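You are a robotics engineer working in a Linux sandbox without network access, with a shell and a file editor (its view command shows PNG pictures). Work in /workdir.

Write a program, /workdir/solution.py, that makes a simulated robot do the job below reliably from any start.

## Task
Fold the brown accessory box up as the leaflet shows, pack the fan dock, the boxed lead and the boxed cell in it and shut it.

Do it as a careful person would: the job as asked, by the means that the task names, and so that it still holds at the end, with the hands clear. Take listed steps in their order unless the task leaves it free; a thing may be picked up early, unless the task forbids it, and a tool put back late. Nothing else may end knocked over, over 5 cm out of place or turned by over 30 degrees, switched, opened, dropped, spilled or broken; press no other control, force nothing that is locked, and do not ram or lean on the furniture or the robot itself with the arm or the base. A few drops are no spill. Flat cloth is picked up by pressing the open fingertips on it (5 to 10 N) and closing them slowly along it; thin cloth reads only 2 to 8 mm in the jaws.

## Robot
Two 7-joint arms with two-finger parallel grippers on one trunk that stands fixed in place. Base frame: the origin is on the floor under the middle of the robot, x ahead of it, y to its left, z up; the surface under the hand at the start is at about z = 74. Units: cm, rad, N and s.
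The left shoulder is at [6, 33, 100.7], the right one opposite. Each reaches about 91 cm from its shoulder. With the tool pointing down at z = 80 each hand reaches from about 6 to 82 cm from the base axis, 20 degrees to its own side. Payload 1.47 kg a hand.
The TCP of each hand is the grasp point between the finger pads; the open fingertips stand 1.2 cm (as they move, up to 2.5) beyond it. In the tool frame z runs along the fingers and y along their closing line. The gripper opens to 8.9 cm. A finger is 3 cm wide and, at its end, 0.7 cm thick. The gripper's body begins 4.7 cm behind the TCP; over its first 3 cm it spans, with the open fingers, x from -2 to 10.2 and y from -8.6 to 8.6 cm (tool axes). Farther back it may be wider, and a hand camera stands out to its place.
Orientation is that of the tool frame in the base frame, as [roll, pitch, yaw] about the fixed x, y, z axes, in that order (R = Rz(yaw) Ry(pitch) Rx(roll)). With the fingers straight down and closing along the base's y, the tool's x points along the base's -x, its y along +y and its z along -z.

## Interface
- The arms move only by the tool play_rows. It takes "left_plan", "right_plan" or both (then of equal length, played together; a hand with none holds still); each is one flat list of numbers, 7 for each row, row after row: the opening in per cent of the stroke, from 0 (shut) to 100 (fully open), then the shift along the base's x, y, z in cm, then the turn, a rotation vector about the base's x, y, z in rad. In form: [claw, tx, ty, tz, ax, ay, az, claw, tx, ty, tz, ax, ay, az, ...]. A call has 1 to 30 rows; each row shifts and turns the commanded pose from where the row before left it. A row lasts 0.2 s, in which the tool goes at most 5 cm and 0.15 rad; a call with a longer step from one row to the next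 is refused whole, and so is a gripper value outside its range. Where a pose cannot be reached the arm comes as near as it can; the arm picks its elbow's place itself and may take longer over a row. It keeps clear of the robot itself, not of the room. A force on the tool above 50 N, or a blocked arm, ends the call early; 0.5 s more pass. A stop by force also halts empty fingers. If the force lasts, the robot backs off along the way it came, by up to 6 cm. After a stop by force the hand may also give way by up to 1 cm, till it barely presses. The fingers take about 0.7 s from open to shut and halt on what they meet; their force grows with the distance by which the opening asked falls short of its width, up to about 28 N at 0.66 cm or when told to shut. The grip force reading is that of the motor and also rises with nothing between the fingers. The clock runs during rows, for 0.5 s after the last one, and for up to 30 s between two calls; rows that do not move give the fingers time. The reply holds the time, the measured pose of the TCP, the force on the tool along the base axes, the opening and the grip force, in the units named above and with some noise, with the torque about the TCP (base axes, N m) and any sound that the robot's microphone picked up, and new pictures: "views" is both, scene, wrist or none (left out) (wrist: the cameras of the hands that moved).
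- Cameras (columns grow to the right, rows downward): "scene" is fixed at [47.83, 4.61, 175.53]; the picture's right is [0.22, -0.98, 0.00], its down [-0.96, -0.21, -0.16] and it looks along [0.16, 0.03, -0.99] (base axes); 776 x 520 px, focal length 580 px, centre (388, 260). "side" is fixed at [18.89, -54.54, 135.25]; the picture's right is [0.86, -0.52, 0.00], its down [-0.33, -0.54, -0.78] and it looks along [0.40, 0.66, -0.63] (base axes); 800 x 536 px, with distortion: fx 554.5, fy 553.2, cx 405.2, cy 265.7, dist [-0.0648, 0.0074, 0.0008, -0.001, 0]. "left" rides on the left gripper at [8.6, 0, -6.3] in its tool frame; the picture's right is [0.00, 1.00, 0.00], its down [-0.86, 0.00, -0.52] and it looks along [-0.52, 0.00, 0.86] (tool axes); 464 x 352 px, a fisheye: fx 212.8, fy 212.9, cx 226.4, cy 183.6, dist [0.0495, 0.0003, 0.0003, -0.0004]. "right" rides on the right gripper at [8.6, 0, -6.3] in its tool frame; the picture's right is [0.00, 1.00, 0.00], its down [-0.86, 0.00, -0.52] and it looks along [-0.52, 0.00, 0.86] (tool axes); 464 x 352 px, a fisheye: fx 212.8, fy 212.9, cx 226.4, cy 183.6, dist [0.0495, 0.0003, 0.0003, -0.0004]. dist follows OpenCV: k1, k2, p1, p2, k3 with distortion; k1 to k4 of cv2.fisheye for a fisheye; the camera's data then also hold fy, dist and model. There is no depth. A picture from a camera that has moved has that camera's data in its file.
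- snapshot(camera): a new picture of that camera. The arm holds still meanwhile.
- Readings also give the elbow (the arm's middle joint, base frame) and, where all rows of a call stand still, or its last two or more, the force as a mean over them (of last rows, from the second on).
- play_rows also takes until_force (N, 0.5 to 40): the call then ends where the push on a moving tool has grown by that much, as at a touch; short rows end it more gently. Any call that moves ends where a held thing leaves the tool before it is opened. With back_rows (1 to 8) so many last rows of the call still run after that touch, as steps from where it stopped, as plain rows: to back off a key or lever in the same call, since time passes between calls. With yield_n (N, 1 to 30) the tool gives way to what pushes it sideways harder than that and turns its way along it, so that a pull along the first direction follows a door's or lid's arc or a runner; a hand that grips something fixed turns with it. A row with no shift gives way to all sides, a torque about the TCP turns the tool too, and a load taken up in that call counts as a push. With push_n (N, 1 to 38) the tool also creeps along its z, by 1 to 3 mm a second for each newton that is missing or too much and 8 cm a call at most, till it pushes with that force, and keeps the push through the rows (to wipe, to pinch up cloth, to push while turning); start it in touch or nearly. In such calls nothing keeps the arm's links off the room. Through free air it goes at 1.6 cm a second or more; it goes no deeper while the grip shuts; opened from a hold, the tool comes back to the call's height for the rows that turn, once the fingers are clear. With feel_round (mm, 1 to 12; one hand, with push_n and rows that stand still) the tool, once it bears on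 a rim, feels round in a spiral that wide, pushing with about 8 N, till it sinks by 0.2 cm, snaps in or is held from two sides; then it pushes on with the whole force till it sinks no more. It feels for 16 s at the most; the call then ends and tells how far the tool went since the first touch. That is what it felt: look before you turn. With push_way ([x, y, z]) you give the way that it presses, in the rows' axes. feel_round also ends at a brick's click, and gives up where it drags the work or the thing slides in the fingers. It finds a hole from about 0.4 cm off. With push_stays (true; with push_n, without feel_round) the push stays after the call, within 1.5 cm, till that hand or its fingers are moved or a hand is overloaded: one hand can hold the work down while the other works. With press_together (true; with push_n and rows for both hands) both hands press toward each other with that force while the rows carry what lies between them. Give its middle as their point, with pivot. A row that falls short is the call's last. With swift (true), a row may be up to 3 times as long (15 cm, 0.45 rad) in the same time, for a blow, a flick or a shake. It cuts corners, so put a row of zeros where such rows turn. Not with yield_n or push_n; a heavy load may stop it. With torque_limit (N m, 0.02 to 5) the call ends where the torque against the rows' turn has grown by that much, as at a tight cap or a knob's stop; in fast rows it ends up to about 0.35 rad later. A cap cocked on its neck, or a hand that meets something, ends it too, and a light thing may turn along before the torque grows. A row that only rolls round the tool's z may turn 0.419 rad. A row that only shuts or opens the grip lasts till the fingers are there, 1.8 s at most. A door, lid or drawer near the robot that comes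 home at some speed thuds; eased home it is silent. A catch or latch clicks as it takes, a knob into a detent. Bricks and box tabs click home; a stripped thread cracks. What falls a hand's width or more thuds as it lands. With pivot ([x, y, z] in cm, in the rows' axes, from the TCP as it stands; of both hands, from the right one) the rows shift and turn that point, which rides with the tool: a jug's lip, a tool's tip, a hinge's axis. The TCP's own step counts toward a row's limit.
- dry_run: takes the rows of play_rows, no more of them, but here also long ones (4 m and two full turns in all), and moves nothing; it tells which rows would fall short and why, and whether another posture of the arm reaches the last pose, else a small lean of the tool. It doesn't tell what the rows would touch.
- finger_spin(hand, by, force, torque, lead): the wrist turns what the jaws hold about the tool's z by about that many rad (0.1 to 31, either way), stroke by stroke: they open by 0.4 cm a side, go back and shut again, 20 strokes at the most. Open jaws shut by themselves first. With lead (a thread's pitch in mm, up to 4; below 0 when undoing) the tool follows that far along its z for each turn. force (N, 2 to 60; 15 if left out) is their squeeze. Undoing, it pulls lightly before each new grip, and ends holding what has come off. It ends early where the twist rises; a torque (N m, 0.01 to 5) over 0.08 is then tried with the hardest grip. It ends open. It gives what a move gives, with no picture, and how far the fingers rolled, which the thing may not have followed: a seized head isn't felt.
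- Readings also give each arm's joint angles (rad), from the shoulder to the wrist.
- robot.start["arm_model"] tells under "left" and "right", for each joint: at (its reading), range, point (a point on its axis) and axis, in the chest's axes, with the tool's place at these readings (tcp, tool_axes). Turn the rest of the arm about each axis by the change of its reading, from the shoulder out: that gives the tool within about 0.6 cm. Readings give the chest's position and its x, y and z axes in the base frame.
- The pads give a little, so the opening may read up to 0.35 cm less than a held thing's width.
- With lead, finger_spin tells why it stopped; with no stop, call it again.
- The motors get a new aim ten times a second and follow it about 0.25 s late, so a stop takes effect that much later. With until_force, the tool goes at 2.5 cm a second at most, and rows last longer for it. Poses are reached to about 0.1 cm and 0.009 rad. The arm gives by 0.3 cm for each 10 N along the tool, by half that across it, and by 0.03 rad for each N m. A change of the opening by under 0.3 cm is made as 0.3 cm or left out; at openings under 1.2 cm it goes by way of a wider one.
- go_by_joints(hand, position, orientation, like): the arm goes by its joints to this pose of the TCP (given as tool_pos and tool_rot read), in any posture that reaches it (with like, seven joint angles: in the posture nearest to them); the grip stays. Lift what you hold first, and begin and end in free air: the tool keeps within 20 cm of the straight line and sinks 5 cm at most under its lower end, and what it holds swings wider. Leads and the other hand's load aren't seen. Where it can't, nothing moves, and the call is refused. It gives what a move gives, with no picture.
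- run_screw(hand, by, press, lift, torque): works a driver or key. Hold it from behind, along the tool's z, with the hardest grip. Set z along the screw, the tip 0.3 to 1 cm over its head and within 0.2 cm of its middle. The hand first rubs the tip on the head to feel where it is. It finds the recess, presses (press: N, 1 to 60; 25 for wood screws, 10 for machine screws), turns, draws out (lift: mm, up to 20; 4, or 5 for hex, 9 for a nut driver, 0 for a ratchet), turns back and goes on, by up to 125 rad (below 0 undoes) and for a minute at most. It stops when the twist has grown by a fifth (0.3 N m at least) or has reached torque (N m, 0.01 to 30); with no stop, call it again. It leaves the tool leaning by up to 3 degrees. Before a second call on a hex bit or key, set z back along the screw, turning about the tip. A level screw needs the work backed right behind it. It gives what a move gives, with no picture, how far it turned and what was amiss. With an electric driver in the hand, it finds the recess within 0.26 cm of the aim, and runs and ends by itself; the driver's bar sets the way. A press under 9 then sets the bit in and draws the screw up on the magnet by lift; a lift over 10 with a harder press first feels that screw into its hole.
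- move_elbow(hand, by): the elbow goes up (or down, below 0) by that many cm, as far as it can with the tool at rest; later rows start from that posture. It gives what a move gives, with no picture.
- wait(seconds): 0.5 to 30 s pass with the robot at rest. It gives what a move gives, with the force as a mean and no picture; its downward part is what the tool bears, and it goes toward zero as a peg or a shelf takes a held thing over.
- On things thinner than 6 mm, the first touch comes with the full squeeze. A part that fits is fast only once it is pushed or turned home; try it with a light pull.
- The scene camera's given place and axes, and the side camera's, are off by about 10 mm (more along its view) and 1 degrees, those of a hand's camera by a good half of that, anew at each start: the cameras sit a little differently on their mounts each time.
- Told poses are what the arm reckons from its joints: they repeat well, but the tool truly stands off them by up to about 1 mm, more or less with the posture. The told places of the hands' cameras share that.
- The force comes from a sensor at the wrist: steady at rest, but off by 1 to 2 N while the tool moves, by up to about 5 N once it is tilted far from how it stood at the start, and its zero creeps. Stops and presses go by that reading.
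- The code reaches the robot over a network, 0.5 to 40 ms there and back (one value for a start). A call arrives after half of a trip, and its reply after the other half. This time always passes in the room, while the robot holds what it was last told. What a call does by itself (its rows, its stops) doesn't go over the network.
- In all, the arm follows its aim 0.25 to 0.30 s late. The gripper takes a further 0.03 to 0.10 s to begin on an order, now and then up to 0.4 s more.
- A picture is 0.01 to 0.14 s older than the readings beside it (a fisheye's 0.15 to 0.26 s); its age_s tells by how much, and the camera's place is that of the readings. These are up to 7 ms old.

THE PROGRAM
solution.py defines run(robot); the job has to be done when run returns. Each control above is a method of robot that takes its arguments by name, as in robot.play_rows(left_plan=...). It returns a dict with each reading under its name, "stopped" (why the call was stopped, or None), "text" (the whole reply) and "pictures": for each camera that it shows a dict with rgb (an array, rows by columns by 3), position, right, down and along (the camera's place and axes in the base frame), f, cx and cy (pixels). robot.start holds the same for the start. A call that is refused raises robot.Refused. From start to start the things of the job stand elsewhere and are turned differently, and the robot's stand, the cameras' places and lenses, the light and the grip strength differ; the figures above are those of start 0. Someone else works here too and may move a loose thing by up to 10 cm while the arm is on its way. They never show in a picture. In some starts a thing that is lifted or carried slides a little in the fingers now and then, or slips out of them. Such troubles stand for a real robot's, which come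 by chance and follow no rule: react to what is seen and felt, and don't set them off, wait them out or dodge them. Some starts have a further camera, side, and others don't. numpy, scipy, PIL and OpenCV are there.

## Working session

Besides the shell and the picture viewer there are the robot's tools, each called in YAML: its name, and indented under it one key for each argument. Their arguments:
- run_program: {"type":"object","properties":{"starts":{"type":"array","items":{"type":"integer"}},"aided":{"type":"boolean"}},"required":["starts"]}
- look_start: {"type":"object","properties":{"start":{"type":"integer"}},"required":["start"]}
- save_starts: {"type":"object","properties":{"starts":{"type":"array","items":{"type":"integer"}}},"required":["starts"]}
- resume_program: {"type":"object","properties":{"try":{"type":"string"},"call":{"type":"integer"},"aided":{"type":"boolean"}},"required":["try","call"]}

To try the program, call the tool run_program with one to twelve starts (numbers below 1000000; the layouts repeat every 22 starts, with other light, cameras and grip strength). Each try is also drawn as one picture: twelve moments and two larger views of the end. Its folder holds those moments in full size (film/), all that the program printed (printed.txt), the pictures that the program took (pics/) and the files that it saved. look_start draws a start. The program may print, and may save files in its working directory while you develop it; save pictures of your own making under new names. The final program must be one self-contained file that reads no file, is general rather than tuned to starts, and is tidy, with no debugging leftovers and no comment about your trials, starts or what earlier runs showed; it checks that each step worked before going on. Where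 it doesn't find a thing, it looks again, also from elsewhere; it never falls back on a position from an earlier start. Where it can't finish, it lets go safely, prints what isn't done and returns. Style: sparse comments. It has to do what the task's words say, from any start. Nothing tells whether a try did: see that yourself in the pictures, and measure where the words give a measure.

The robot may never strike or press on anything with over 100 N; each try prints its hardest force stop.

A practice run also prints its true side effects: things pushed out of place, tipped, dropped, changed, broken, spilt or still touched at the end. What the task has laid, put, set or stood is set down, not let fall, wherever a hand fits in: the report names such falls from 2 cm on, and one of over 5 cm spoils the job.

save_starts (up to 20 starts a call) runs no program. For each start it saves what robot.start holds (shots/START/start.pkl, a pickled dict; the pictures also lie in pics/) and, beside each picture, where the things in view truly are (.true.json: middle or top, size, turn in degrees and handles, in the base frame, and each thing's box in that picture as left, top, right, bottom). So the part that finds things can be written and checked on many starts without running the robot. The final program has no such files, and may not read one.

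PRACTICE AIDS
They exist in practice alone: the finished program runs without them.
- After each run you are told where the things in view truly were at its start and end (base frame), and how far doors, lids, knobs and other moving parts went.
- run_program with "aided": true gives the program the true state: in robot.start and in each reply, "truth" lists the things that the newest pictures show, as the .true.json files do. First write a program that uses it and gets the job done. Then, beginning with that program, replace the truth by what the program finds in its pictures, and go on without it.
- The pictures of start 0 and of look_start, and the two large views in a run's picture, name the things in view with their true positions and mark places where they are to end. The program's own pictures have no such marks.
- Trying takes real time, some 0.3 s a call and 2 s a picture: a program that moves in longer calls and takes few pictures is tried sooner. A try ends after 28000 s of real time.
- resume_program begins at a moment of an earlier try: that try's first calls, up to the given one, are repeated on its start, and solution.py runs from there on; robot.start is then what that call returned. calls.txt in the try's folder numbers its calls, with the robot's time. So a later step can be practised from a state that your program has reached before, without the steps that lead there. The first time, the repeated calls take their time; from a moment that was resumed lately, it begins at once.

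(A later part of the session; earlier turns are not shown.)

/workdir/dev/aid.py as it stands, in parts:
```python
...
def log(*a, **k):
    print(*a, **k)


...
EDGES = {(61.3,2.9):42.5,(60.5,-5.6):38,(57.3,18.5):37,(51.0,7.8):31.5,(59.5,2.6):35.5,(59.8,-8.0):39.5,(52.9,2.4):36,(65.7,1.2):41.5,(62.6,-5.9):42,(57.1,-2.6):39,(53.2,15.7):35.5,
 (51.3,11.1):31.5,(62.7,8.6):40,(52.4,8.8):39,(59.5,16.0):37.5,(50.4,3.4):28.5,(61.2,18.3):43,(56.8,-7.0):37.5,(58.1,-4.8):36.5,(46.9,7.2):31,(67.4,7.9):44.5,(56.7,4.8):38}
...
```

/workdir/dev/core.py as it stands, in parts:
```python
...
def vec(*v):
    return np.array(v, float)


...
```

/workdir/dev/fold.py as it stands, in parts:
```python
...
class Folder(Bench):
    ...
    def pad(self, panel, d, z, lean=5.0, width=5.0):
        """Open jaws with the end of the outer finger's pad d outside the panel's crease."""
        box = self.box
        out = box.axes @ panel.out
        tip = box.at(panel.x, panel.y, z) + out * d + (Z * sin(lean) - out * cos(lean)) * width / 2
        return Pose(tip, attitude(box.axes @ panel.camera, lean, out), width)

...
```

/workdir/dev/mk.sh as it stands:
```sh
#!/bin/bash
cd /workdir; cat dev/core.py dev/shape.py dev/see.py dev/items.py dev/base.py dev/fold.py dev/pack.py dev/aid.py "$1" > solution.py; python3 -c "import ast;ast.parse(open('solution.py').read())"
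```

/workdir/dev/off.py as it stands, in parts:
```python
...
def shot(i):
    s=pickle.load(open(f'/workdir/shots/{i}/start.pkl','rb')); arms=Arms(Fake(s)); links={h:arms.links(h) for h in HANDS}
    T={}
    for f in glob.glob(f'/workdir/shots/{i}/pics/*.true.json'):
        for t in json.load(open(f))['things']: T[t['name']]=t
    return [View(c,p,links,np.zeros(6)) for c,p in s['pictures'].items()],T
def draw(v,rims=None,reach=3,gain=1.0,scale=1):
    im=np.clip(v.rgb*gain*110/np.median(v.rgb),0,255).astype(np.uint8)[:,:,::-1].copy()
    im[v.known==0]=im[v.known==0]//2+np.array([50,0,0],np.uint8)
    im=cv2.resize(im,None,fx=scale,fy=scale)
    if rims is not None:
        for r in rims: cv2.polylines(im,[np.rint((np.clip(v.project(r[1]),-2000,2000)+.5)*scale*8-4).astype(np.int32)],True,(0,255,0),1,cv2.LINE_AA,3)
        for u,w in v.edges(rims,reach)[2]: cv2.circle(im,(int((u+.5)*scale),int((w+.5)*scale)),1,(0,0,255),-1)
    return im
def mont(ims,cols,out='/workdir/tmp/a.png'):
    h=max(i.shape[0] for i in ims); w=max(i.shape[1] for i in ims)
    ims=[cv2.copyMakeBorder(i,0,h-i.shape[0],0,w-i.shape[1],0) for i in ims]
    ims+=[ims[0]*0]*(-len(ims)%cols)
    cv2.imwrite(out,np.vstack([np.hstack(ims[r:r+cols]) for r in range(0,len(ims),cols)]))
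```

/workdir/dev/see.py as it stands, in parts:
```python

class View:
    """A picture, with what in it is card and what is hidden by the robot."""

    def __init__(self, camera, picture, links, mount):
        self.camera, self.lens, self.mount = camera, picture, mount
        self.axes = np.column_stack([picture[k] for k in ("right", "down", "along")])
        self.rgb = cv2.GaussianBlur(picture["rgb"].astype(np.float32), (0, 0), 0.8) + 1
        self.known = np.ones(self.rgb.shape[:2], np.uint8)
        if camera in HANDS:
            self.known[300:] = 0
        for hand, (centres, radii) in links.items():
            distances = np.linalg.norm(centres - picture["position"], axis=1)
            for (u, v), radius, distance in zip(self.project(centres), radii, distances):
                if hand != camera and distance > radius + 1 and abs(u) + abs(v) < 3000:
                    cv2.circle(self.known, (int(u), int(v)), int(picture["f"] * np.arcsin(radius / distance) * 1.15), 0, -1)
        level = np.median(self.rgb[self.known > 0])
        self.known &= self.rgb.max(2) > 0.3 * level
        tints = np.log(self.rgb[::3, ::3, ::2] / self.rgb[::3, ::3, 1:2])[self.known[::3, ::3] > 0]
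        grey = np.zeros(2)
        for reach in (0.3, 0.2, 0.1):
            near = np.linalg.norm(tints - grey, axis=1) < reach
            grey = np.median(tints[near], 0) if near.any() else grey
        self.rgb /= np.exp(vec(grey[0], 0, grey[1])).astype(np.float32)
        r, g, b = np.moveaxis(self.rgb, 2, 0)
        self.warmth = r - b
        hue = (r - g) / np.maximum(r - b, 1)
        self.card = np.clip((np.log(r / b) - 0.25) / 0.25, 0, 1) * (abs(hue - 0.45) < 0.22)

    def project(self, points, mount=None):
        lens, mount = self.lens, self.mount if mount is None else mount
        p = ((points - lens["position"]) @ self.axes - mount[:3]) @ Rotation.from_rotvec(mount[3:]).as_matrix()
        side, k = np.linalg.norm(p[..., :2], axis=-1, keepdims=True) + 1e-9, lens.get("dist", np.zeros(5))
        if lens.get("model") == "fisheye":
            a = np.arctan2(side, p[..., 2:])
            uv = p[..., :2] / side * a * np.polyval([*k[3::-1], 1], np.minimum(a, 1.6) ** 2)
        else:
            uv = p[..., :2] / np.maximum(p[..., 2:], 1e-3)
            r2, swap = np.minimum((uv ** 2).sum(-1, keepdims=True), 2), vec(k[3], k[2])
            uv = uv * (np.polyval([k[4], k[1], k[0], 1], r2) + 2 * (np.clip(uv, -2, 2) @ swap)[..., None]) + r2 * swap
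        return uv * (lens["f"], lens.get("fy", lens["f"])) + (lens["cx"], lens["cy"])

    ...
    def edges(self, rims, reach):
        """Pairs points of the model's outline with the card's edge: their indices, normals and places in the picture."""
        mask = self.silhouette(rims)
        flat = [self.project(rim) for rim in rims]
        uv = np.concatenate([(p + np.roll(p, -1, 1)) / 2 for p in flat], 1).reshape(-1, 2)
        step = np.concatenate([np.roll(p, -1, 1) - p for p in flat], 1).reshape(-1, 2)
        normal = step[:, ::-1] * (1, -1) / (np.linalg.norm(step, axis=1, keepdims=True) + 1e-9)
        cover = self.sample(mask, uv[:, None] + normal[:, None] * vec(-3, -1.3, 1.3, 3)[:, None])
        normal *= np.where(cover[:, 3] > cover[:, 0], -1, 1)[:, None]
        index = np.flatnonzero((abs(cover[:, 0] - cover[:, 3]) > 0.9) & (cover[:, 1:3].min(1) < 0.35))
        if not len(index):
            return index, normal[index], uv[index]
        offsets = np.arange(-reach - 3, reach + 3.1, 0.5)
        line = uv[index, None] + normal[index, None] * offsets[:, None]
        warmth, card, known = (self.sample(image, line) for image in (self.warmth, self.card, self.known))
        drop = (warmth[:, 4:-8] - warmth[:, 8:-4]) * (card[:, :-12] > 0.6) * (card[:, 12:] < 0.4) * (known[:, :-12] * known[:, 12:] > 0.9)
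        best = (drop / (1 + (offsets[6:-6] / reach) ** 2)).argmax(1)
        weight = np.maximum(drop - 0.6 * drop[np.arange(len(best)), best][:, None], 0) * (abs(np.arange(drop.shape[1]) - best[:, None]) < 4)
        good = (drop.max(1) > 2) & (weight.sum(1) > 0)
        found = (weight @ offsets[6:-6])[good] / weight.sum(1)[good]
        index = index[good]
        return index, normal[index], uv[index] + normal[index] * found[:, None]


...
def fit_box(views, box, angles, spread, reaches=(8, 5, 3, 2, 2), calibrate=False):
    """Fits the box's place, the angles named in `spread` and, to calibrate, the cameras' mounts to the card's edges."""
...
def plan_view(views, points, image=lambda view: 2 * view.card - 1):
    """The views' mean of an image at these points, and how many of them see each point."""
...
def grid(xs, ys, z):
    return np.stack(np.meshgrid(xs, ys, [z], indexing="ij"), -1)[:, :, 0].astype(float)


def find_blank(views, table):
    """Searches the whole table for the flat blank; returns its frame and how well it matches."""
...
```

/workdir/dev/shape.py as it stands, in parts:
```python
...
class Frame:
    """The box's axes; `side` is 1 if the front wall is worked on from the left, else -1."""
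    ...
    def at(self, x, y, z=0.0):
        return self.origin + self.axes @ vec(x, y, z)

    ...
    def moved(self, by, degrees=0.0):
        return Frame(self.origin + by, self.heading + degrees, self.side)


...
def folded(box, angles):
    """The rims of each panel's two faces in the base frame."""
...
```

View /workdir/start0/pics/000_scene.png

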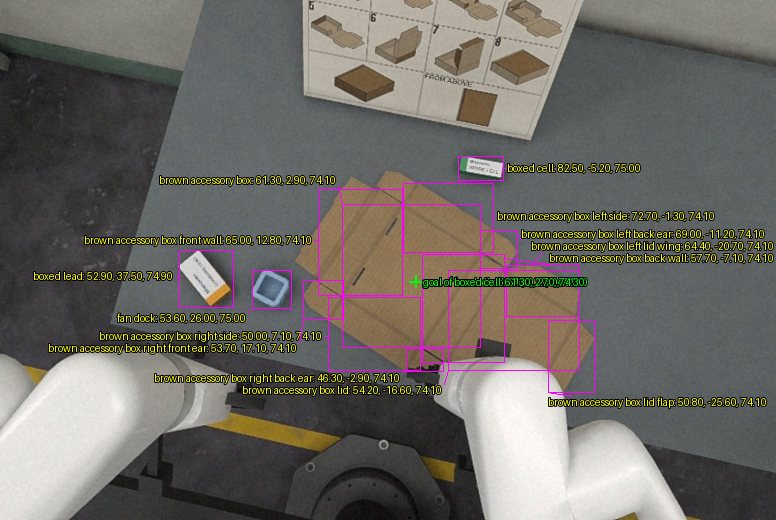

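```bash
cd /workdir; ls runs | tail -12; ls runs/061_start4 runs/061_start4/film | head -40; python3 - <<'E'
import json,glob
for i in range(22):
    T={}
    for f in glob.glob(f'shots/{i}/pics/*.true.json'):
        for t in json.load(open(f))['things']: T[t['name']]=t
    b=T.get('brown accessory box')
    print(i, 'box',[round(x,1) for x in b['centre'][:2]], round((b['yaw']+270+180)%360-180), '|', *[(n.split()[-1], [round(x) for x in T[n]['centre'][:2]], round(T[n]['yaw'])) if n in T else (n,None) for n in ('fan dock','boxed lead','boxed cell')])
print([ (k,v.get('centre'),v.get('size')) for k,v in T.items() if not k.startswith('brown')])
E
```

```text
056_start4
057_start4
058_start4
059_start4
060_start4
061_start4
062_start0
062_start13
062_start18
062_start20
062_start6
062_start9
runs/061_start4:
calls.txt
film
film.png
look_002.pkl
pics
printed.txt
solution.py

runs/061_start4/film:
00_293s.png
01_334s.png
02_352s.png
03_392s.png
04_439s.png
05_487s.png
06_514s.png
07_580s.png
08_646s.png
09_676s.png
10_697s.png
11_718s.png
0 box [61.3, 2.9] 70 | ('dock', [54, 26], 75) ('lead', [53, 38], 53) ('cell', [82, -5], -88)
1 box [60.5, -5.6] 112 | ('dock', [46, 15], -124) ('lead', [61, 26], 45) ('cell', [54, -58], -13)
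2 box [57.3, 18.5] 87 | ('dock', [78, 35], 60) ('lead', [45, 39], -141) ('cell', [49, -23], 56)
3 box [51.0, 7.8] 122 | ('dock', [39, 33], -18) ('lead', [67, 31], 84) ('cell', [60, -30], -54)
4 box [59.5, 2.6] 105 | ('dock', [51, 37], 60) ('lead', [68, 32], -85) ('cell', [60, -41], 83)
5 box [59.8, -8.0] 118 | ('dock', [73, 15], 23) ('lead', [61, 20], 114) ('cell', [52, -32], -154)
6 box [52.9, 2.4] 93 | ('dock', [62, 38], 128) ('lead', [45, 30], 170) ('cell', [64, -37], 110)
7 box [65.7, 1.2] 60 | ('dock', [76, 38], -56) ('lead', [66, 33], -129) ('cell', [51, -46], -28)
8 box [62.6, -5.9] 68 | ('dock', [73, 19], -164) ('lead', [61, 25], 132) ('cell', [58, -43], 158)
9 box [57.1, -2.6] 114 | ('dock', [77, 12], -94) ('lead', [68, 21], 92) ('cell', [82, -46], 103)
10 box [53.2, 15.7] 67 | ('dock', [50, 37], -28) ('lead', [50, 48], 10) ('cell', [54, -35], 10)
11 box [51.3, 11.1] 99 | ('dock', [62, 40], -37) ('lead', [42, 35], 26) ('cell', [74, -29], 151)
12 box [62.7, 8.6] 99 | ('dock', [74, 32], 18) ('lead', [58, 45], 125) ('cell', [74, -31], 99)
13 box [52.4, 8.8] 91 | ('dock', [74, 24], -61) ('lead', [56, 41], 156) ('cell', [46, -43], -155)
14 box [59.5, 16.0] 93 | ('dock', [46, 45], 109) ('lead', [56, 42], -46) ('cell', [44, -26], 85)
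15 box [50.4, 3.4] 91 | ('dock', [60, 39], -147) ('lead', [34, 31], 109) ('cell', [58, -45], -151)
16 box [61.2, 18.3] 56 | ('dock', [66, 48], 16) ('lead', [84, 42], 7) ('cell', [78, -26], -6)
17 box [56.8, -7.0] 86 | ('dock', [63, 24], 93) ('lead', [49, 20], -150) ('cell', [67, -43], 151)
18 box [58.1, -4.8] -46 | ('dock', [75, 30], -30) ('lead', [58, 36], 76) ('cell', [63, -35], -67)
19 box [46.9, 7.2] 109 | ('dock', [61, 30], -90) ('lead', [75, 41], -102) ('cell', [62, -48], -175)
20 box [67.4, 7.9] 53 | ('dock', [72, 34], -106) ('lead', [54, 26], -167) ('cell', [71, -37], -158)
21 box [56.7, 4.8] 105 | ('dock', [75, 25], 23) ('lead', [46, 29], 27) ('cell', [58, -34], 177)
[('fan dock', [74.8, 25.1, 75.0], [5.4, 5.4, 2.0]), ('boxed lead', [45.9, 28.7, 74.9], [9.0, 4.4, 1.9]), ('boxed cell', [57.7, -34.4, 75.0], [7.4, 2.6, 2.1])]
```

```bash
cd /workdir; cat >> dev/off.py <<'E'
def dump(f,mounts=None):
    d=pickle.load(open(f,'rb')); p=dict(d['pic']); p['rgb']=cv2.imdecode(p['rgb'],1)
    d['view']=View(d['camera'],p,d['links'],(mounts or d['mounts'])[d['camera']]); return d
def surveyed(folder,n=None):
    F=sorted(glob.glob(folder+'/view_*.pkl')); mounts={c:np.zeros(6) for c in ('left','right','scene','side')}
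    D=[]
    for f in F:
        d=pickle.load(open(f,'rb'))
        if d['why'] is not None: break
        D.append(dump(f,mounts))
    V=[d['view'] for d in D]; box,_=find_blank(V[:len(D[0]['mounts'])],74.)
    box=fit_box(V,box,{}, {}, (14, 10, 8, 5, 3, 2, 2), calibrate=True)[0]
    return V,box,D[-1]['truth']
E
cat > tmp/t2.py <<'E'
exec(open('/workdir/dev/off.py').read())
ims=[]
for s in (0,6,9,13,18,20):
    V,box,T=surveyed(f'/workdir/runs/062_start{s}')
    pickle.dump(([v.__dict__ for v in V],box.__dict__,T),open(f'/workdir/tmp/sv{s}.pkl','wb'))
    P=grid(np.arange(105,15,-.3),np.arange(70,-75,-.3),box.origin[2])
    sc=[v for v in V if v.camera=='scene']
    for vs in (sc,V):
        im,c=plan_view(vs,P,lambda v:v.rgb/np.median(v.rgb))
        ims.append(np.clip(im*110,0,255).astype(np.uint8)[:,:,::-1].copy())
    print(s,[v.camera for v in V])
mont(ims,4)
E
python3 tmp/t2.py
```

```text
0 ['scene', 'right', 'left', 'side', 'left', 'left', 'right', 'right']
6 ['scene', 'right', 'left', 'side', 'left', 'left', 'right', 'right']
9 ['scene', 'right', 'left', 'side', 'left', 'left', 'right']
13 ['scene', 'right', 'left', 'side', 'left', 'left', 'right', 'right']
18 ['scene', 'right', 'left', 'side', 'left', 'left', 'right', 'right']
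20 ['scene', 'right', 'left', 'side', 'left', 'left', 'right', 'right']
```

View /workdir/tmp/a.png

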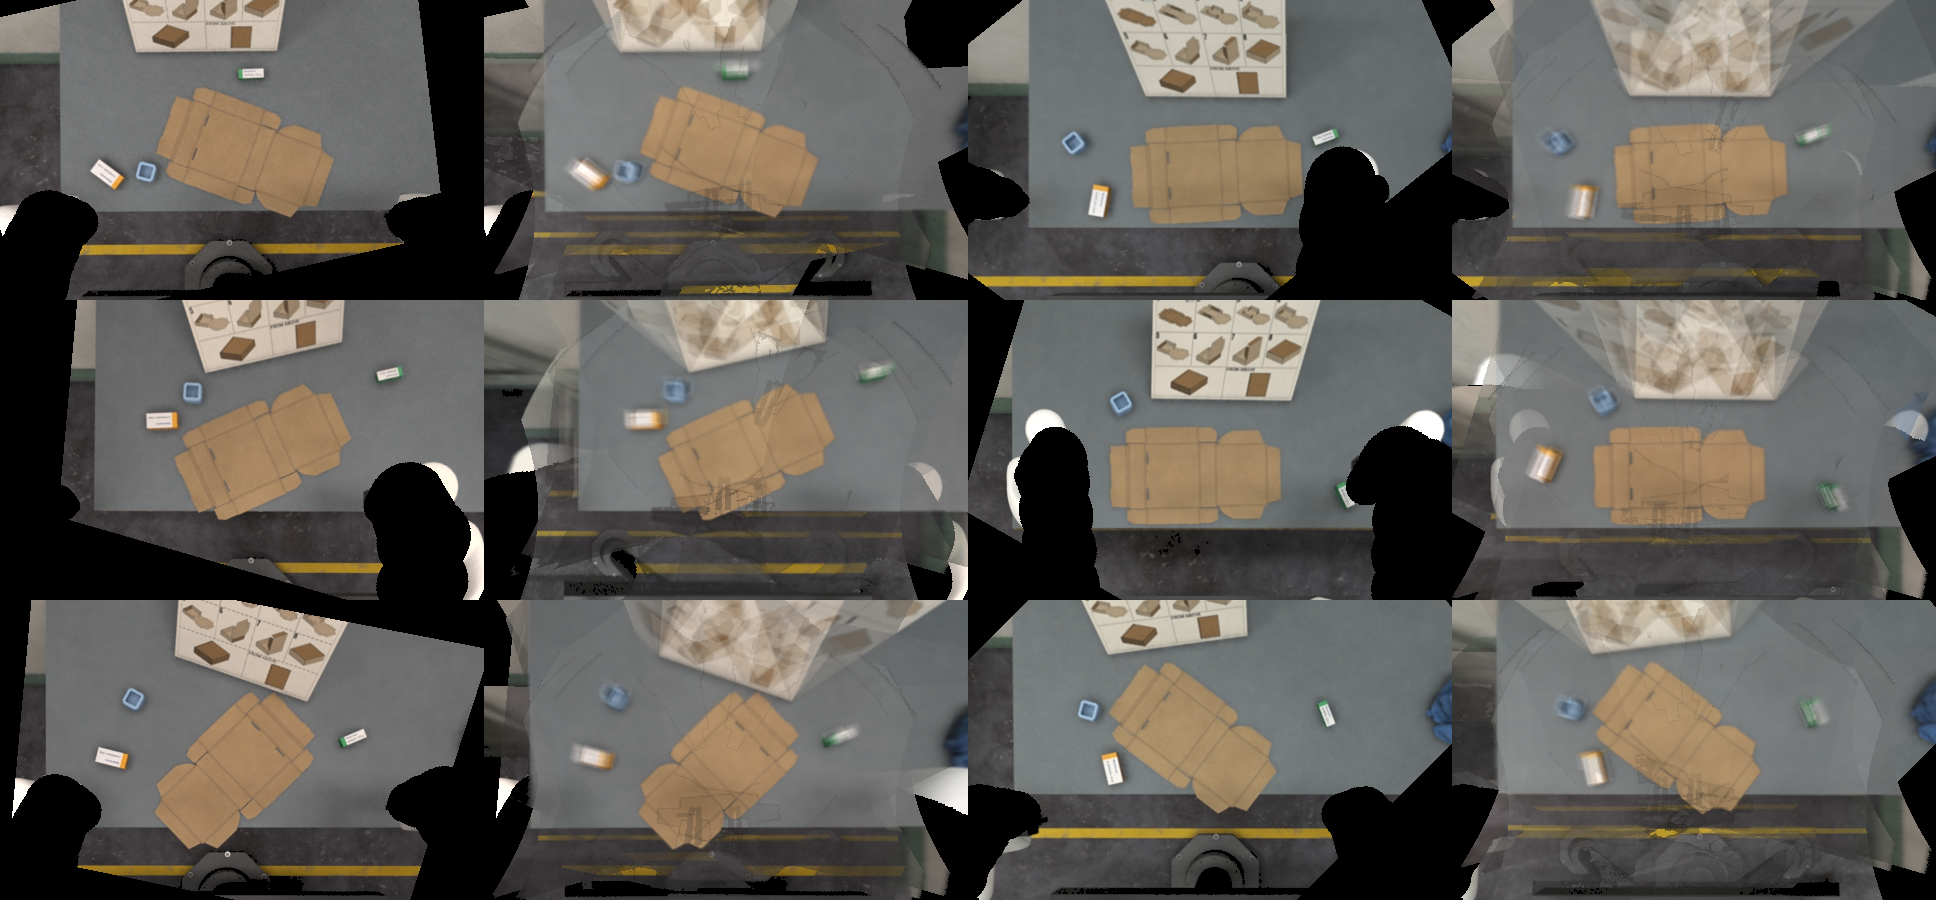

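```bash
cd /workdir; cat > tmp/t3.py <<'E'
exec(open('/workdir/dev/off.py').read())
rows=[]
for s in range(0,22,2):
    V,T=shot(s)
    for n in ('fan dock','boxed lead','boxed cell'):
        t=T[n]; c=np.array(t['centre']); k=0
        for v in V:
            uv=v.project(c[None])[0]; r=int(v.lens['f']*6/np.linalg.norm(c-v.lens['position']))
            u,w=int(uv[0]),int(uv[1])
            if r<u<v.rgb.shape[1]-r and r<w<v.rgb.shape[0]-r and v.known[w,u] and k<2:
                im=np.clip(v.rgb[w-r:w+r,u-r:u+r]*105/np.median(v.rgb[v.known>0]),0,255).astype(np.uint8)[:,:,::-1]
                rows.append(cv2.resize(im,(110,110),interpolation=cv2.INTER_CUBIC)); k+=1
mont(rows,13)
E
python3 tmp/t3.py
```

```text
(no output)
```

View /workdir/tmp/a.png

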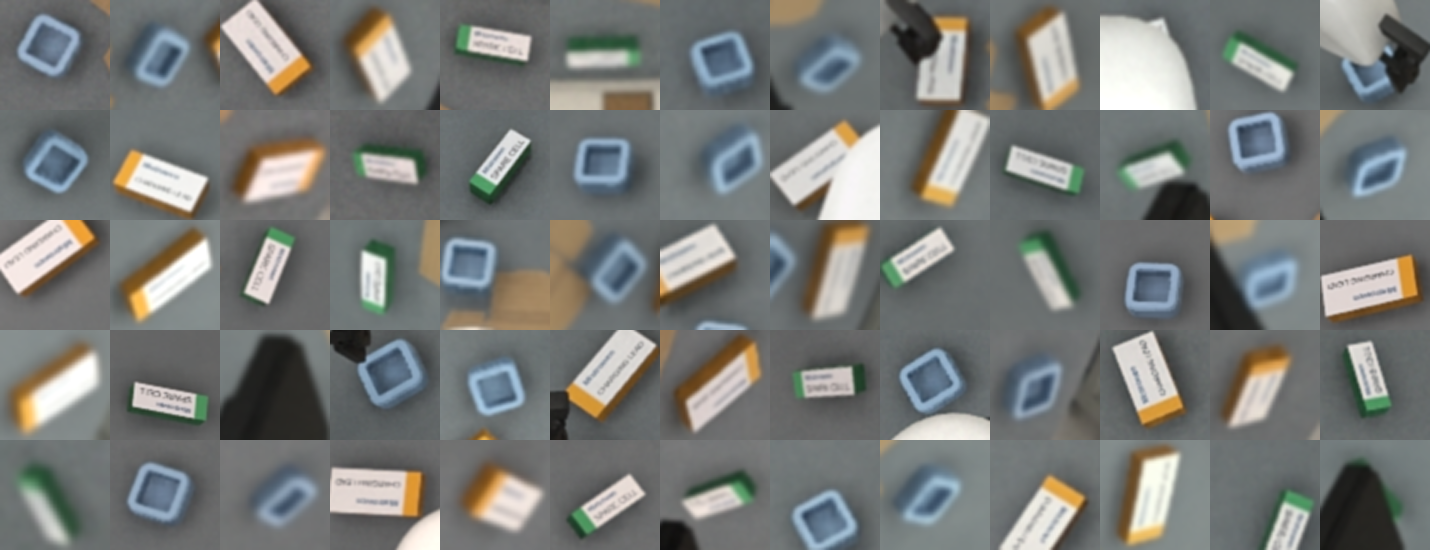

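```bash
cd /workdir; cat > tmp/t3.py <<'E'
exec(open('/workdir/dev/off.py').read())
from collections import defaultdict
S=defaultdict(list)
for s in range(22):
    V,T=shot(s)
    for v in V:
        L=np.log(v.rgb); lv=np.log(np.median(v.rgb[v.known>0]))
        cm=(v.card>0.9)&(v.known>0)
        if cm.sum()>500: S['card',v.camera].append(np.percentile((L[...,0]-L[...,2])[cm],[50,90]))
        for n in ('fan dock','boxed lead','boxed cell'):
            if n not in T: continue
            t=T[n]; c=np.array(t['centre'])
            uv=v.project(c[None])[0]; r=int(v.lens['f']*6/np.linalg.norm(c-v.lens['position']))
            u,w=int(uv[0]),int(uv[1])
            if r<u<v.rgb.shape[1]-r and r<w<v.rgb.shape[0]-r and v.known[w-r:w+r,u-r:u+r].all():
                l=L[w-r:w+r,u-r:u+r].reshape(-1,3)
                f={'fan dock':l[:,2]-l[:,0],'boxed lead':l[:,0]-l[:,2],'boxed cell':l[:,1]-l[:,::2].max(1)}[n]
                S[n,v.camera].append([*np.percentile(f,[50,90,98]),np.percentile(l.min(1),97)-np.median(l.min(1))])
for k in sorted(S): print(k,len(S[k]),np.min(S[k],0),np.median(S[k],0),np.max(S[k],0))
E
python3 tmp/t3.py
```

```text
('boxed cell', 'left') 6 [-0.    0.06  0.29  0.56] [0.   0.14 0.35 0.6 ] [0.01 0.24 0.42 0.68]
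('boxed cell', 'right') 15 [-0.01  0.01  0.26  0.51] [-0.    0.1   0.36  0.65] [0.   0.19 0.45 0.74]
('boxed cell', 'scene') 13 [-0.01  0.01  0.27  0.61] [-0.    0.03  0.3   0.73] [0.   0.07 0.4  0.81]
('boxed cell', 'side') 18 [-0.05  0.02  0.31  0.63] [-0.01  0.07  0.39  0.71] [0.   0.16 0.45 0.78]
('boxed lead', 'left') 21 [-0.06  0.08  0.69  0.52] [-0.04  0.42  1.21  0.72] [0.01 0.65 1.37 0.77]
('boxed lead', 'right') 18 [-0.04  0.3   0.77  0.52] [-0.    0.63  1.17  0.66] [0.08 0.91 1.37 0.72]
('boxed lead', 'scene') 9 [-0.05  0.14  0.86  0.69] [-0.04  0.19  1.27  0.74] [0.01 0.4  1.35 0.78]
('boxed lead', 'side') 19 [-0.08  0.13  0.75  0.67] [-0.05  0.6   1.28  0.74] [-0.01  0.78  1.5   0.83]
('card', 'left') 22 [0.49 0.56] [0.5  0.98] [0.71 1.29]
('card', 'right') 22 [0.49 0.57] [0.53 0.94] [0.59 1.22]
('card', 'scene') 22 [0.49 0.52] [0.51 1.02] [0.56 1.47]
('card', 'side') 22 [0.49 0.53] [0.5  0.92] [0.69 1.67]
('fan dock', 'left') 21 [0.01 0.27 0.34 0.22] [0.06 0.33 0.43 0.28] [0.08 0.36 0.46 0.49]
('fan dock', 'right') 17 [0.01 0.27 0.37 0.17] [0.03 0.31 0.43 0.24] [0.07 0.34 0.47 0.37]
('fan dock', 'scene') 14 [0.01 0.28 0.33 0.32] [0.04 0.33 0.41 0.38] [0.08 0.38 0.46 0.49]
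('fan dock', 'side') 16 [0.06 0.3  0.41 0.18] [0.08 0.34 0.45 0.34] [0.12 0.42 0.52 0.45]
```

```bash
cd /workdir; python3 - <<'E'
s=open('dev/see.py').read()
old=s[s.index("        level = np.median(self.rgb[self.known > 0])"):s.index("    def project(")]
new='''        self.known &= self.rgb.max(2) > 0.3 * np.median(self.rgb[self.known > 0])
        pixels = self.rgb[::3, ::3][self.known[::3, ::3] > 0]
        tints, grey, level = np.log(pixels[:, ::2] / pixels[:, 1:2]), np.zeros(2), np.median(pixels)
        for reach in (0.3, 0.2, 0.1):
            near = np.linalg.norm(tints - grey, axis=1) < reach
            if near.any():
                grey, level = np.median(tints[near], 0), np.median(pixels[near, 1])
        self.rgb /= (level * np.exp(vec(grey[0], 0, grey[1]))).astype(np.float32)
        r, g, b = np.moveaxis(self.rgb, 2, 0)
        self.warmth = r - b
        brown = abs((r - g) / np.maximum(r - b, 0.01) - 0.45) < 0.22
        self.card = ramp(r / b, 1.28, 1.6) * brown
        self.paint = {"blue": ramp(b / r, 1.13, 1.28), "green": ramp(g / np.maximum(r, b), 1.08, 1.2),
                      "orange": ramp(r / b, 2.0, 2.45) * brown, "white": ramp(self.rgb.min(2), 1.2, 1.42) * (r < 1.25 * b)}

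'''
s=s.replace(old,new).replace("good = (drop.max(1) > 2)","good = (drop.max(1) > 0.02)")
s=s.replace("\n\nclass View:","\n\ndef ramp(values, low, high):\n    return np.clip((values - low) / (high - low), 0, 1)\n\n\nclass View:")
open('dev/see.py','w').write(s)
s=open('dev/off.py').read()
s=s.replace("v.rgb*gain*110/np.median(v.rgb)","v.rgb*gain*105")
open('dev/off.py','w').write(s)
E
cat > dev/items.py <<'E'


class Item:
    """One of the things to pack. Its place has the origin under its middle and y along its length."""

    def __init__(self, name, colour, size, berth):
        self.name, self.colour, self.size, self.berth = name, colour, size, berth
        self.place, self.packed = None, False

    def corners(self, place=None):
        length, width, height = self.size
        return np.array([(place or self.place).at(x * width / 2, y * length / 2, z) for z in (0, height) for x, y in ((1, 1), (1, -1), (-1, -1), (-1, 1))])

    def colours(self, view):
        own = view.paint[self.colour]
        return own if self.colour == "blue" else np.maximum(own, view.paint["white"])

    def search(self, views, xs, ys, floor):
        """The place in this area where a plan of the views looks most like the item's top."""
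        cell, half = xs[1] - xs[0], int(6.5 / (xs[1] - xs[0]))
        top = grid(xs, ys, floor + self.size[2])
        body, own = (np.pad(plan_view(views, top, image)[0], half).astype(np.float32) for image in (self.colours, lambda view: view.paint[self.colour]))
        best = (-np.inf, None)
        for heading in range(0, 180, 10):
            shape = np.zeros((2 * half + 1,) * 2, np.float32)
            cv2.fillPoly(shape, [np.rint((self.corners(Frame(np.zeros(3), heading, 1))[:4, 1::-1] / cell + half) * 8).astype(np.int32)], 1, shift=3)
            ring = cv2.dilate(shape, np.ones((7, 7), np.uint8)) - shape
            score = cv2.matchTemplate(body, shape / shape.sum() - ring / ring.sum(), cv2.TM_CCORR)
            score *= ramp(cv2.matchTemplate(own, shape / shape.sum(), cv2.TM_CCORR), 0.02, 0.1)
            _, top_score, _, (j, i) = cv2.minMaxLoc(score)
            if top_score > best[0]:
                best = top_score, Frame((xs[i], ys[j], floor), heading, 1)
        return best[1]

    def match(self, views, place):
        """How much more of the item's colours there is within its outline than just outside it."""
        sums = np.zeros(5)
        for view in views:
            uv = view.project(self.corners(place))
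            (left, top), (right, bottom) = np.clip([uv.min(0) - 12, uv.max(0) + 12], 0, view.known.shape[::-1]).astype(int)
            if right > left and bottom > top:
                window = np.s_[top:bottom, left:right]
                shape = np.zeros((bottom - top, right - left), np.uint8)
                hull = cv2.convexHull(np.rint(np.clip(uv - (left, top), -2000, 2000) * 8).astype(np.int32))
                cv2.fillConvexPoly(shape, hull, 1, shift=3)
                rim = 2 * min(12, 1 + int(np.sqrt(shape.sum()) / 8)) + 1
                ring = cv2.dilate(shape, np.ones((rim, rim), np.uint8)) - shape
                inside, outside = shape * view.known[window], ring * view.known[window]
                own = view.paint[self.colour][window]
                body = own if self.colour == "blue" else np.maximum(own, view.paint["white"][window])
                sums += (body * inside).sum(), inside.sum(), (body * outside).sum(), outside.sum(), (own * inside).sum()
        return (sums[0] / (sums[1] + 30) - sums[2] / (sums[3] + 1)) * ramp(sums[4] / (sums[1] + 1), 0.02, 0.08)

    def find(self, views, xs, ys, floor):
        """Looks for the item in this area; True if it is there."""
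        place = self.search(views, xs, ys, floor)
        score = self.match(views, place)
        for step in (0.4, 0.4, 0.2, 0.2, 0.1, 0.1):
            for by, spin in ((place.x, 0), (-place.x, 0), (place.y, 0), (-place.y, 0), (0 * Z, 10), (0 * Z, -10)):
                trial = place.moved(by * step, spin * step)
                if (gain := self.match(views, trial)) > score:
                    place, score = trial, gain
        self.score = score
        if score > 0.5:
            self.place = place
        return score > 0.5


class Table:
    """Where the table's front edge is and how much bare top there is round each point."""

    def __init__(self, views, box, items):
        self.xs, self.ys = np.arange(15, 100, 0.5), np.arange(-75, 75, 0.5)
        colour, count = plan_view(views, grid(self.xs, self.ys, box.origin[2]), lambda view: view.rgb)
        blank = self.cover([rim[0] for rim in folded(box, {})], 0.8)
        usual = np.median(colour[(self.cover([rim[0] for rim in folded(box, {})], 6) > blank) & (count > 0)], 0)
        bare = abs(np.log((colour + 1e-3) / usual)).max(2) < 0.2
        known = blank | self.cover([item.corners()[:4] for item in items if item.place], 2.5)
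        ahead = (abs(self.ys) < 35) & ~known & (count > 0)
        rows = (bare & ahead).sum(1) > 0.5 * ahead.sum(1)
        self.edge = self.xs[np.argmax(np.cumsum(0.5 - rows)[self.xs < box.origin[0]])] + 0.25
        top = cv2.medianBlur(((bare | known) & (self.xs[:, None] > self.edge)).astype(np.uint8), 5)
        self.room = cv2.distanceTransform(np.pad(top, 1), cv2.DIST_L2, 5)[1:-1, 1:-1] * 0.5

    def cover(self, outlines, margin):
        """The cells within the margin of any of these outlines."""
        clear = np.ones((len(self.xs), len(self.ys)), np.uint8)
        for outline in outlines:
            cv2.fillPoly(clear, [np.rint((outline[:, 1::-1] - (self.ys[0], self.xs[0])) * 2).astype(np.int32)], 0)
        return cv2.distanceTransform(clear, cv2.DIST_L2, 5) * 0.5 <= margin


def packing_list():
    return [Item("fan dock", "blue", (5.4, 5.4, 2.0), (4.8, 0.0)), Item("boxed lead", "orange", (9.0, 4.4, 1.9), (-3.2, 2.3)),
            Item("boxed cell", "green", (7.4, 2.6, 2.1), (-3.3, -2.9))]
E
cat > tmp/t4.py <<'E'
exec(open('/workdir/dev/off.py').read())
exec([l for l in open('/workdir/dev/aid.py').read().split("\n\n\n") if l.startswith('EDGES')][0])
ims=[]
def go(s,V,box,T):
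    items=packing_list(); out=[]; t0=time.time()
    for it in items:
        ok=it.find(V,np.arange(25,100,.4),np.arange(-70,65,.4),box.origin[2]); t=T[it.name]
        per=90 if it.colour=='blue' else 180
        out.append("%s %.2f %s %.0f"%(ok,it.score,(it.place.origin[:2]-t['centre'][:2]) if ok else '',((it.place.heading-t['yaw']+per/2)%per-per/2) if ok else 0))
    tb=Table(V,box,items); e=EDGES[min(EDGES,key=lambda k:np.hypot(*(box.origin[:2]-k)))]
    print(s,*out,'edge %.1f'%(tb.edge-e),'%.1fs'%(time.time()-t0),sep=' | ')
    ims.append(cv2.applyColorMap(np.clip(tb.room[::-1,::-1]*25,0,255).astype(np.uint8),cv2.COLORMAP_JET))
for s in (0,6,9,13,18,20):
    go(s,*surveyed(f'/workdir/runs/062_start{s}'))
for s in range(22):
    V,T=shot(s); box,_=find_blank(V,74.); box=fit_box(V,box,{}, {}, (14, 10, 8, 5, 3, 2, 2), calibrate=True)[0]
    go(s,V,box,T)
mont(ims,6)
E
python3 tmp/t4.py
```

```text
0 | True 0.73 [0.01 0.03] -2 | True 0.70 [-0.04  0.01] 2 | True 0.87 [-0.03  0.26] 0 | edge -0.2 | 0.5s
6 | True 0.84 [-0.    0.08] 2 | True 0.80 [-0.02  0.11] 0 | True 0.88 [ 0.03 -0.04] 0 | edge 0.8 | 0.5s
9 | True 0.79 [-0.12 -0.1 ] -2 | True 0.71 [0.3 0. ] -2 | True 0.85 [-0.23  0.07] 1 | edge 2.8 | 0.4s
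13 | True 0.83 [-0.24  0.01] 3 | True 0.81 [-0.14  0.14] 1 | True 0.85 [0.14 0.11] 1 | edge -2.2 | 0.5s
18 | True 0.81 [-0.25  0.02] -1 | True 0.81 [-0.04  0.1 ] 0 | True 0.88 [0.06 0.17] 1 | edge 0.8 | 0.5s
20 | True 0.77 [ 0.03 -0.18] 0 | True 0.78 [ 0.07 -0.  ] -1 | True 0.84 [-0.1  -0.07] -1 | edge 2.2 | 0.5s
0 | True 0.87 [0.93 0.32] 0 | True 0.65 [1.16 0.41] 1 | True 0.77 [0.5 0.2] -2 | edge 0.2 | 0.3s
1 | True 0.84 [-0.18  0.23] 0 | True 0.78 [-0.16  0.49] -1 | True 0.86 [0.1 0.3] -1 | edge -1.2 | 0.3s
2 | True 0.84 [-0.42 -0.17] 0 | True 0.69 [-0.67 -0.48] 1 | True 0.85 [-0.25 -0.05] 0 | edge -0.2 | 0.3s
3 | True 0.86 [-0.13 -0.11] -1 | True 0.78 [-0.14 -0.05] 0 | True 0.85 [-0.16  0.25] 0 | edge 0.2 | 0.3s
4 | True 0.82 [-0.27 -0.06] -1 | True 0.75 [ 0.01 -0.17] -1 | True 0.89 [-0.13  0.23] 0 | edge 1.2 | 0.3s
5 | True 0.84 [-0.5   0.53] 0 | True 0.79 [-0.34  0.56] 1 | True 0.84 [-0.61  0.67] 0 | edge -3.2 | 0.3s
6 | True 0.86 [-1.03  0.47] -3 | True 0.71 [-1.13  0.55] -1 | True 0.77 [-1.14  0.58] 1 | edge -0.2 | 0.3s
7 | True 0.82 [ 0.47 -0.26] -1 | False 0.37  0 | True 0.83 [0.09 0.03] 0 | edge 0.8 | 0.3s
8 | True 0.86 [-0.23 -0.04] 0 | True 0.70 [ 0.01 -0.18] 1 | True 0.80 [-0.64  0.01] 0 | edge -0.2 | 0.3s
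9 | True 0.82 [ 0.2 -0.2] 0 | True 0.68 [0.5 0. ] 0 | True 0.75 [-0.08  0.01] 3 | edge 3.2 | 0.3s
10 | True 0.83 [-0.34  0.71] -3 | True 0.79 [-0.14  0.71] 0 | True 0.85 [-0.53  1.01] 2 | edge 1.2 | 0.3s
11 | True 0.87 [-0.08 -0.04] -2 | True 0.79 [-0.14  0.05] 0 | True 0.80 [-0.51  0.06] -1 | edge 0.2 | 0.3s
12 | True 0.84 [-0.04  0.3 ] 2 | True 0.52 [0.33 0.58] 0 | True 0.70 [-0.44  0.49] 0 | edge 1.8 | 0.3s
13 | True 0.85 [ 0.23 -0.73] 6 | True 0.69 [ 0.68 -0.14] -2 | True 0.78 [ 0.26 -0.08] 1 | edge -1.8 | 0.3s
14 | True 0.86 [-0.05  0.16] -1 | True 0.76 [ 0.21 -0.02] -2 | True 0.79 [-0.02  0.01] 1 | edge -0.8 | 0.3s
15 | True 0.78 [0.07 0.07] 3 | True 0.83 [-0.09  0.3 ] -1 | True 0.86 [-0.33  0.4 ] 2 | edge -6.8 | 0.3s
16 | True 0.86 [0.07 0.23] 2 | True 0.80 [0.35 0.48] 3 | True 0.80 [0.11 0.44] 0 | edge -0.8 | 0.3s
17 | True 0.84 [-0.8  0.4] -3 | True 0.82 [-0.7   0.31] 0 | True 0.80 [-0.68  0.34] -3 | edge 15.2 | 0.3s
18 | True 0.82 [-0.14 -0.61] 2 | True 0.78 [ 0.36 -0.75] 0 | True 0.87 [ 0.01 -0.52] -1 | edge 0.8 | 0.3s
19 | True 0.78 [-0.46  0.01] -2 | True 0.54 [-0.81 -1.18] -9 | True 0.78 [-0.32  0.34] 3 | edge 0.8 | 0.3s
20 | True 0.84 [ 0.02 -0.92] 4 | False 0.43  0 | True 0.74 [-0.51 -0.67] 0 | edge 2.2 | 0.3s
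21 | True 0.83 [0.01 0.04] -2 | True 0.72 [0.25 0.3 ] 0 | True 0.87 [0.2  0.39] -1 | edge -1.2 | 0.3s
```

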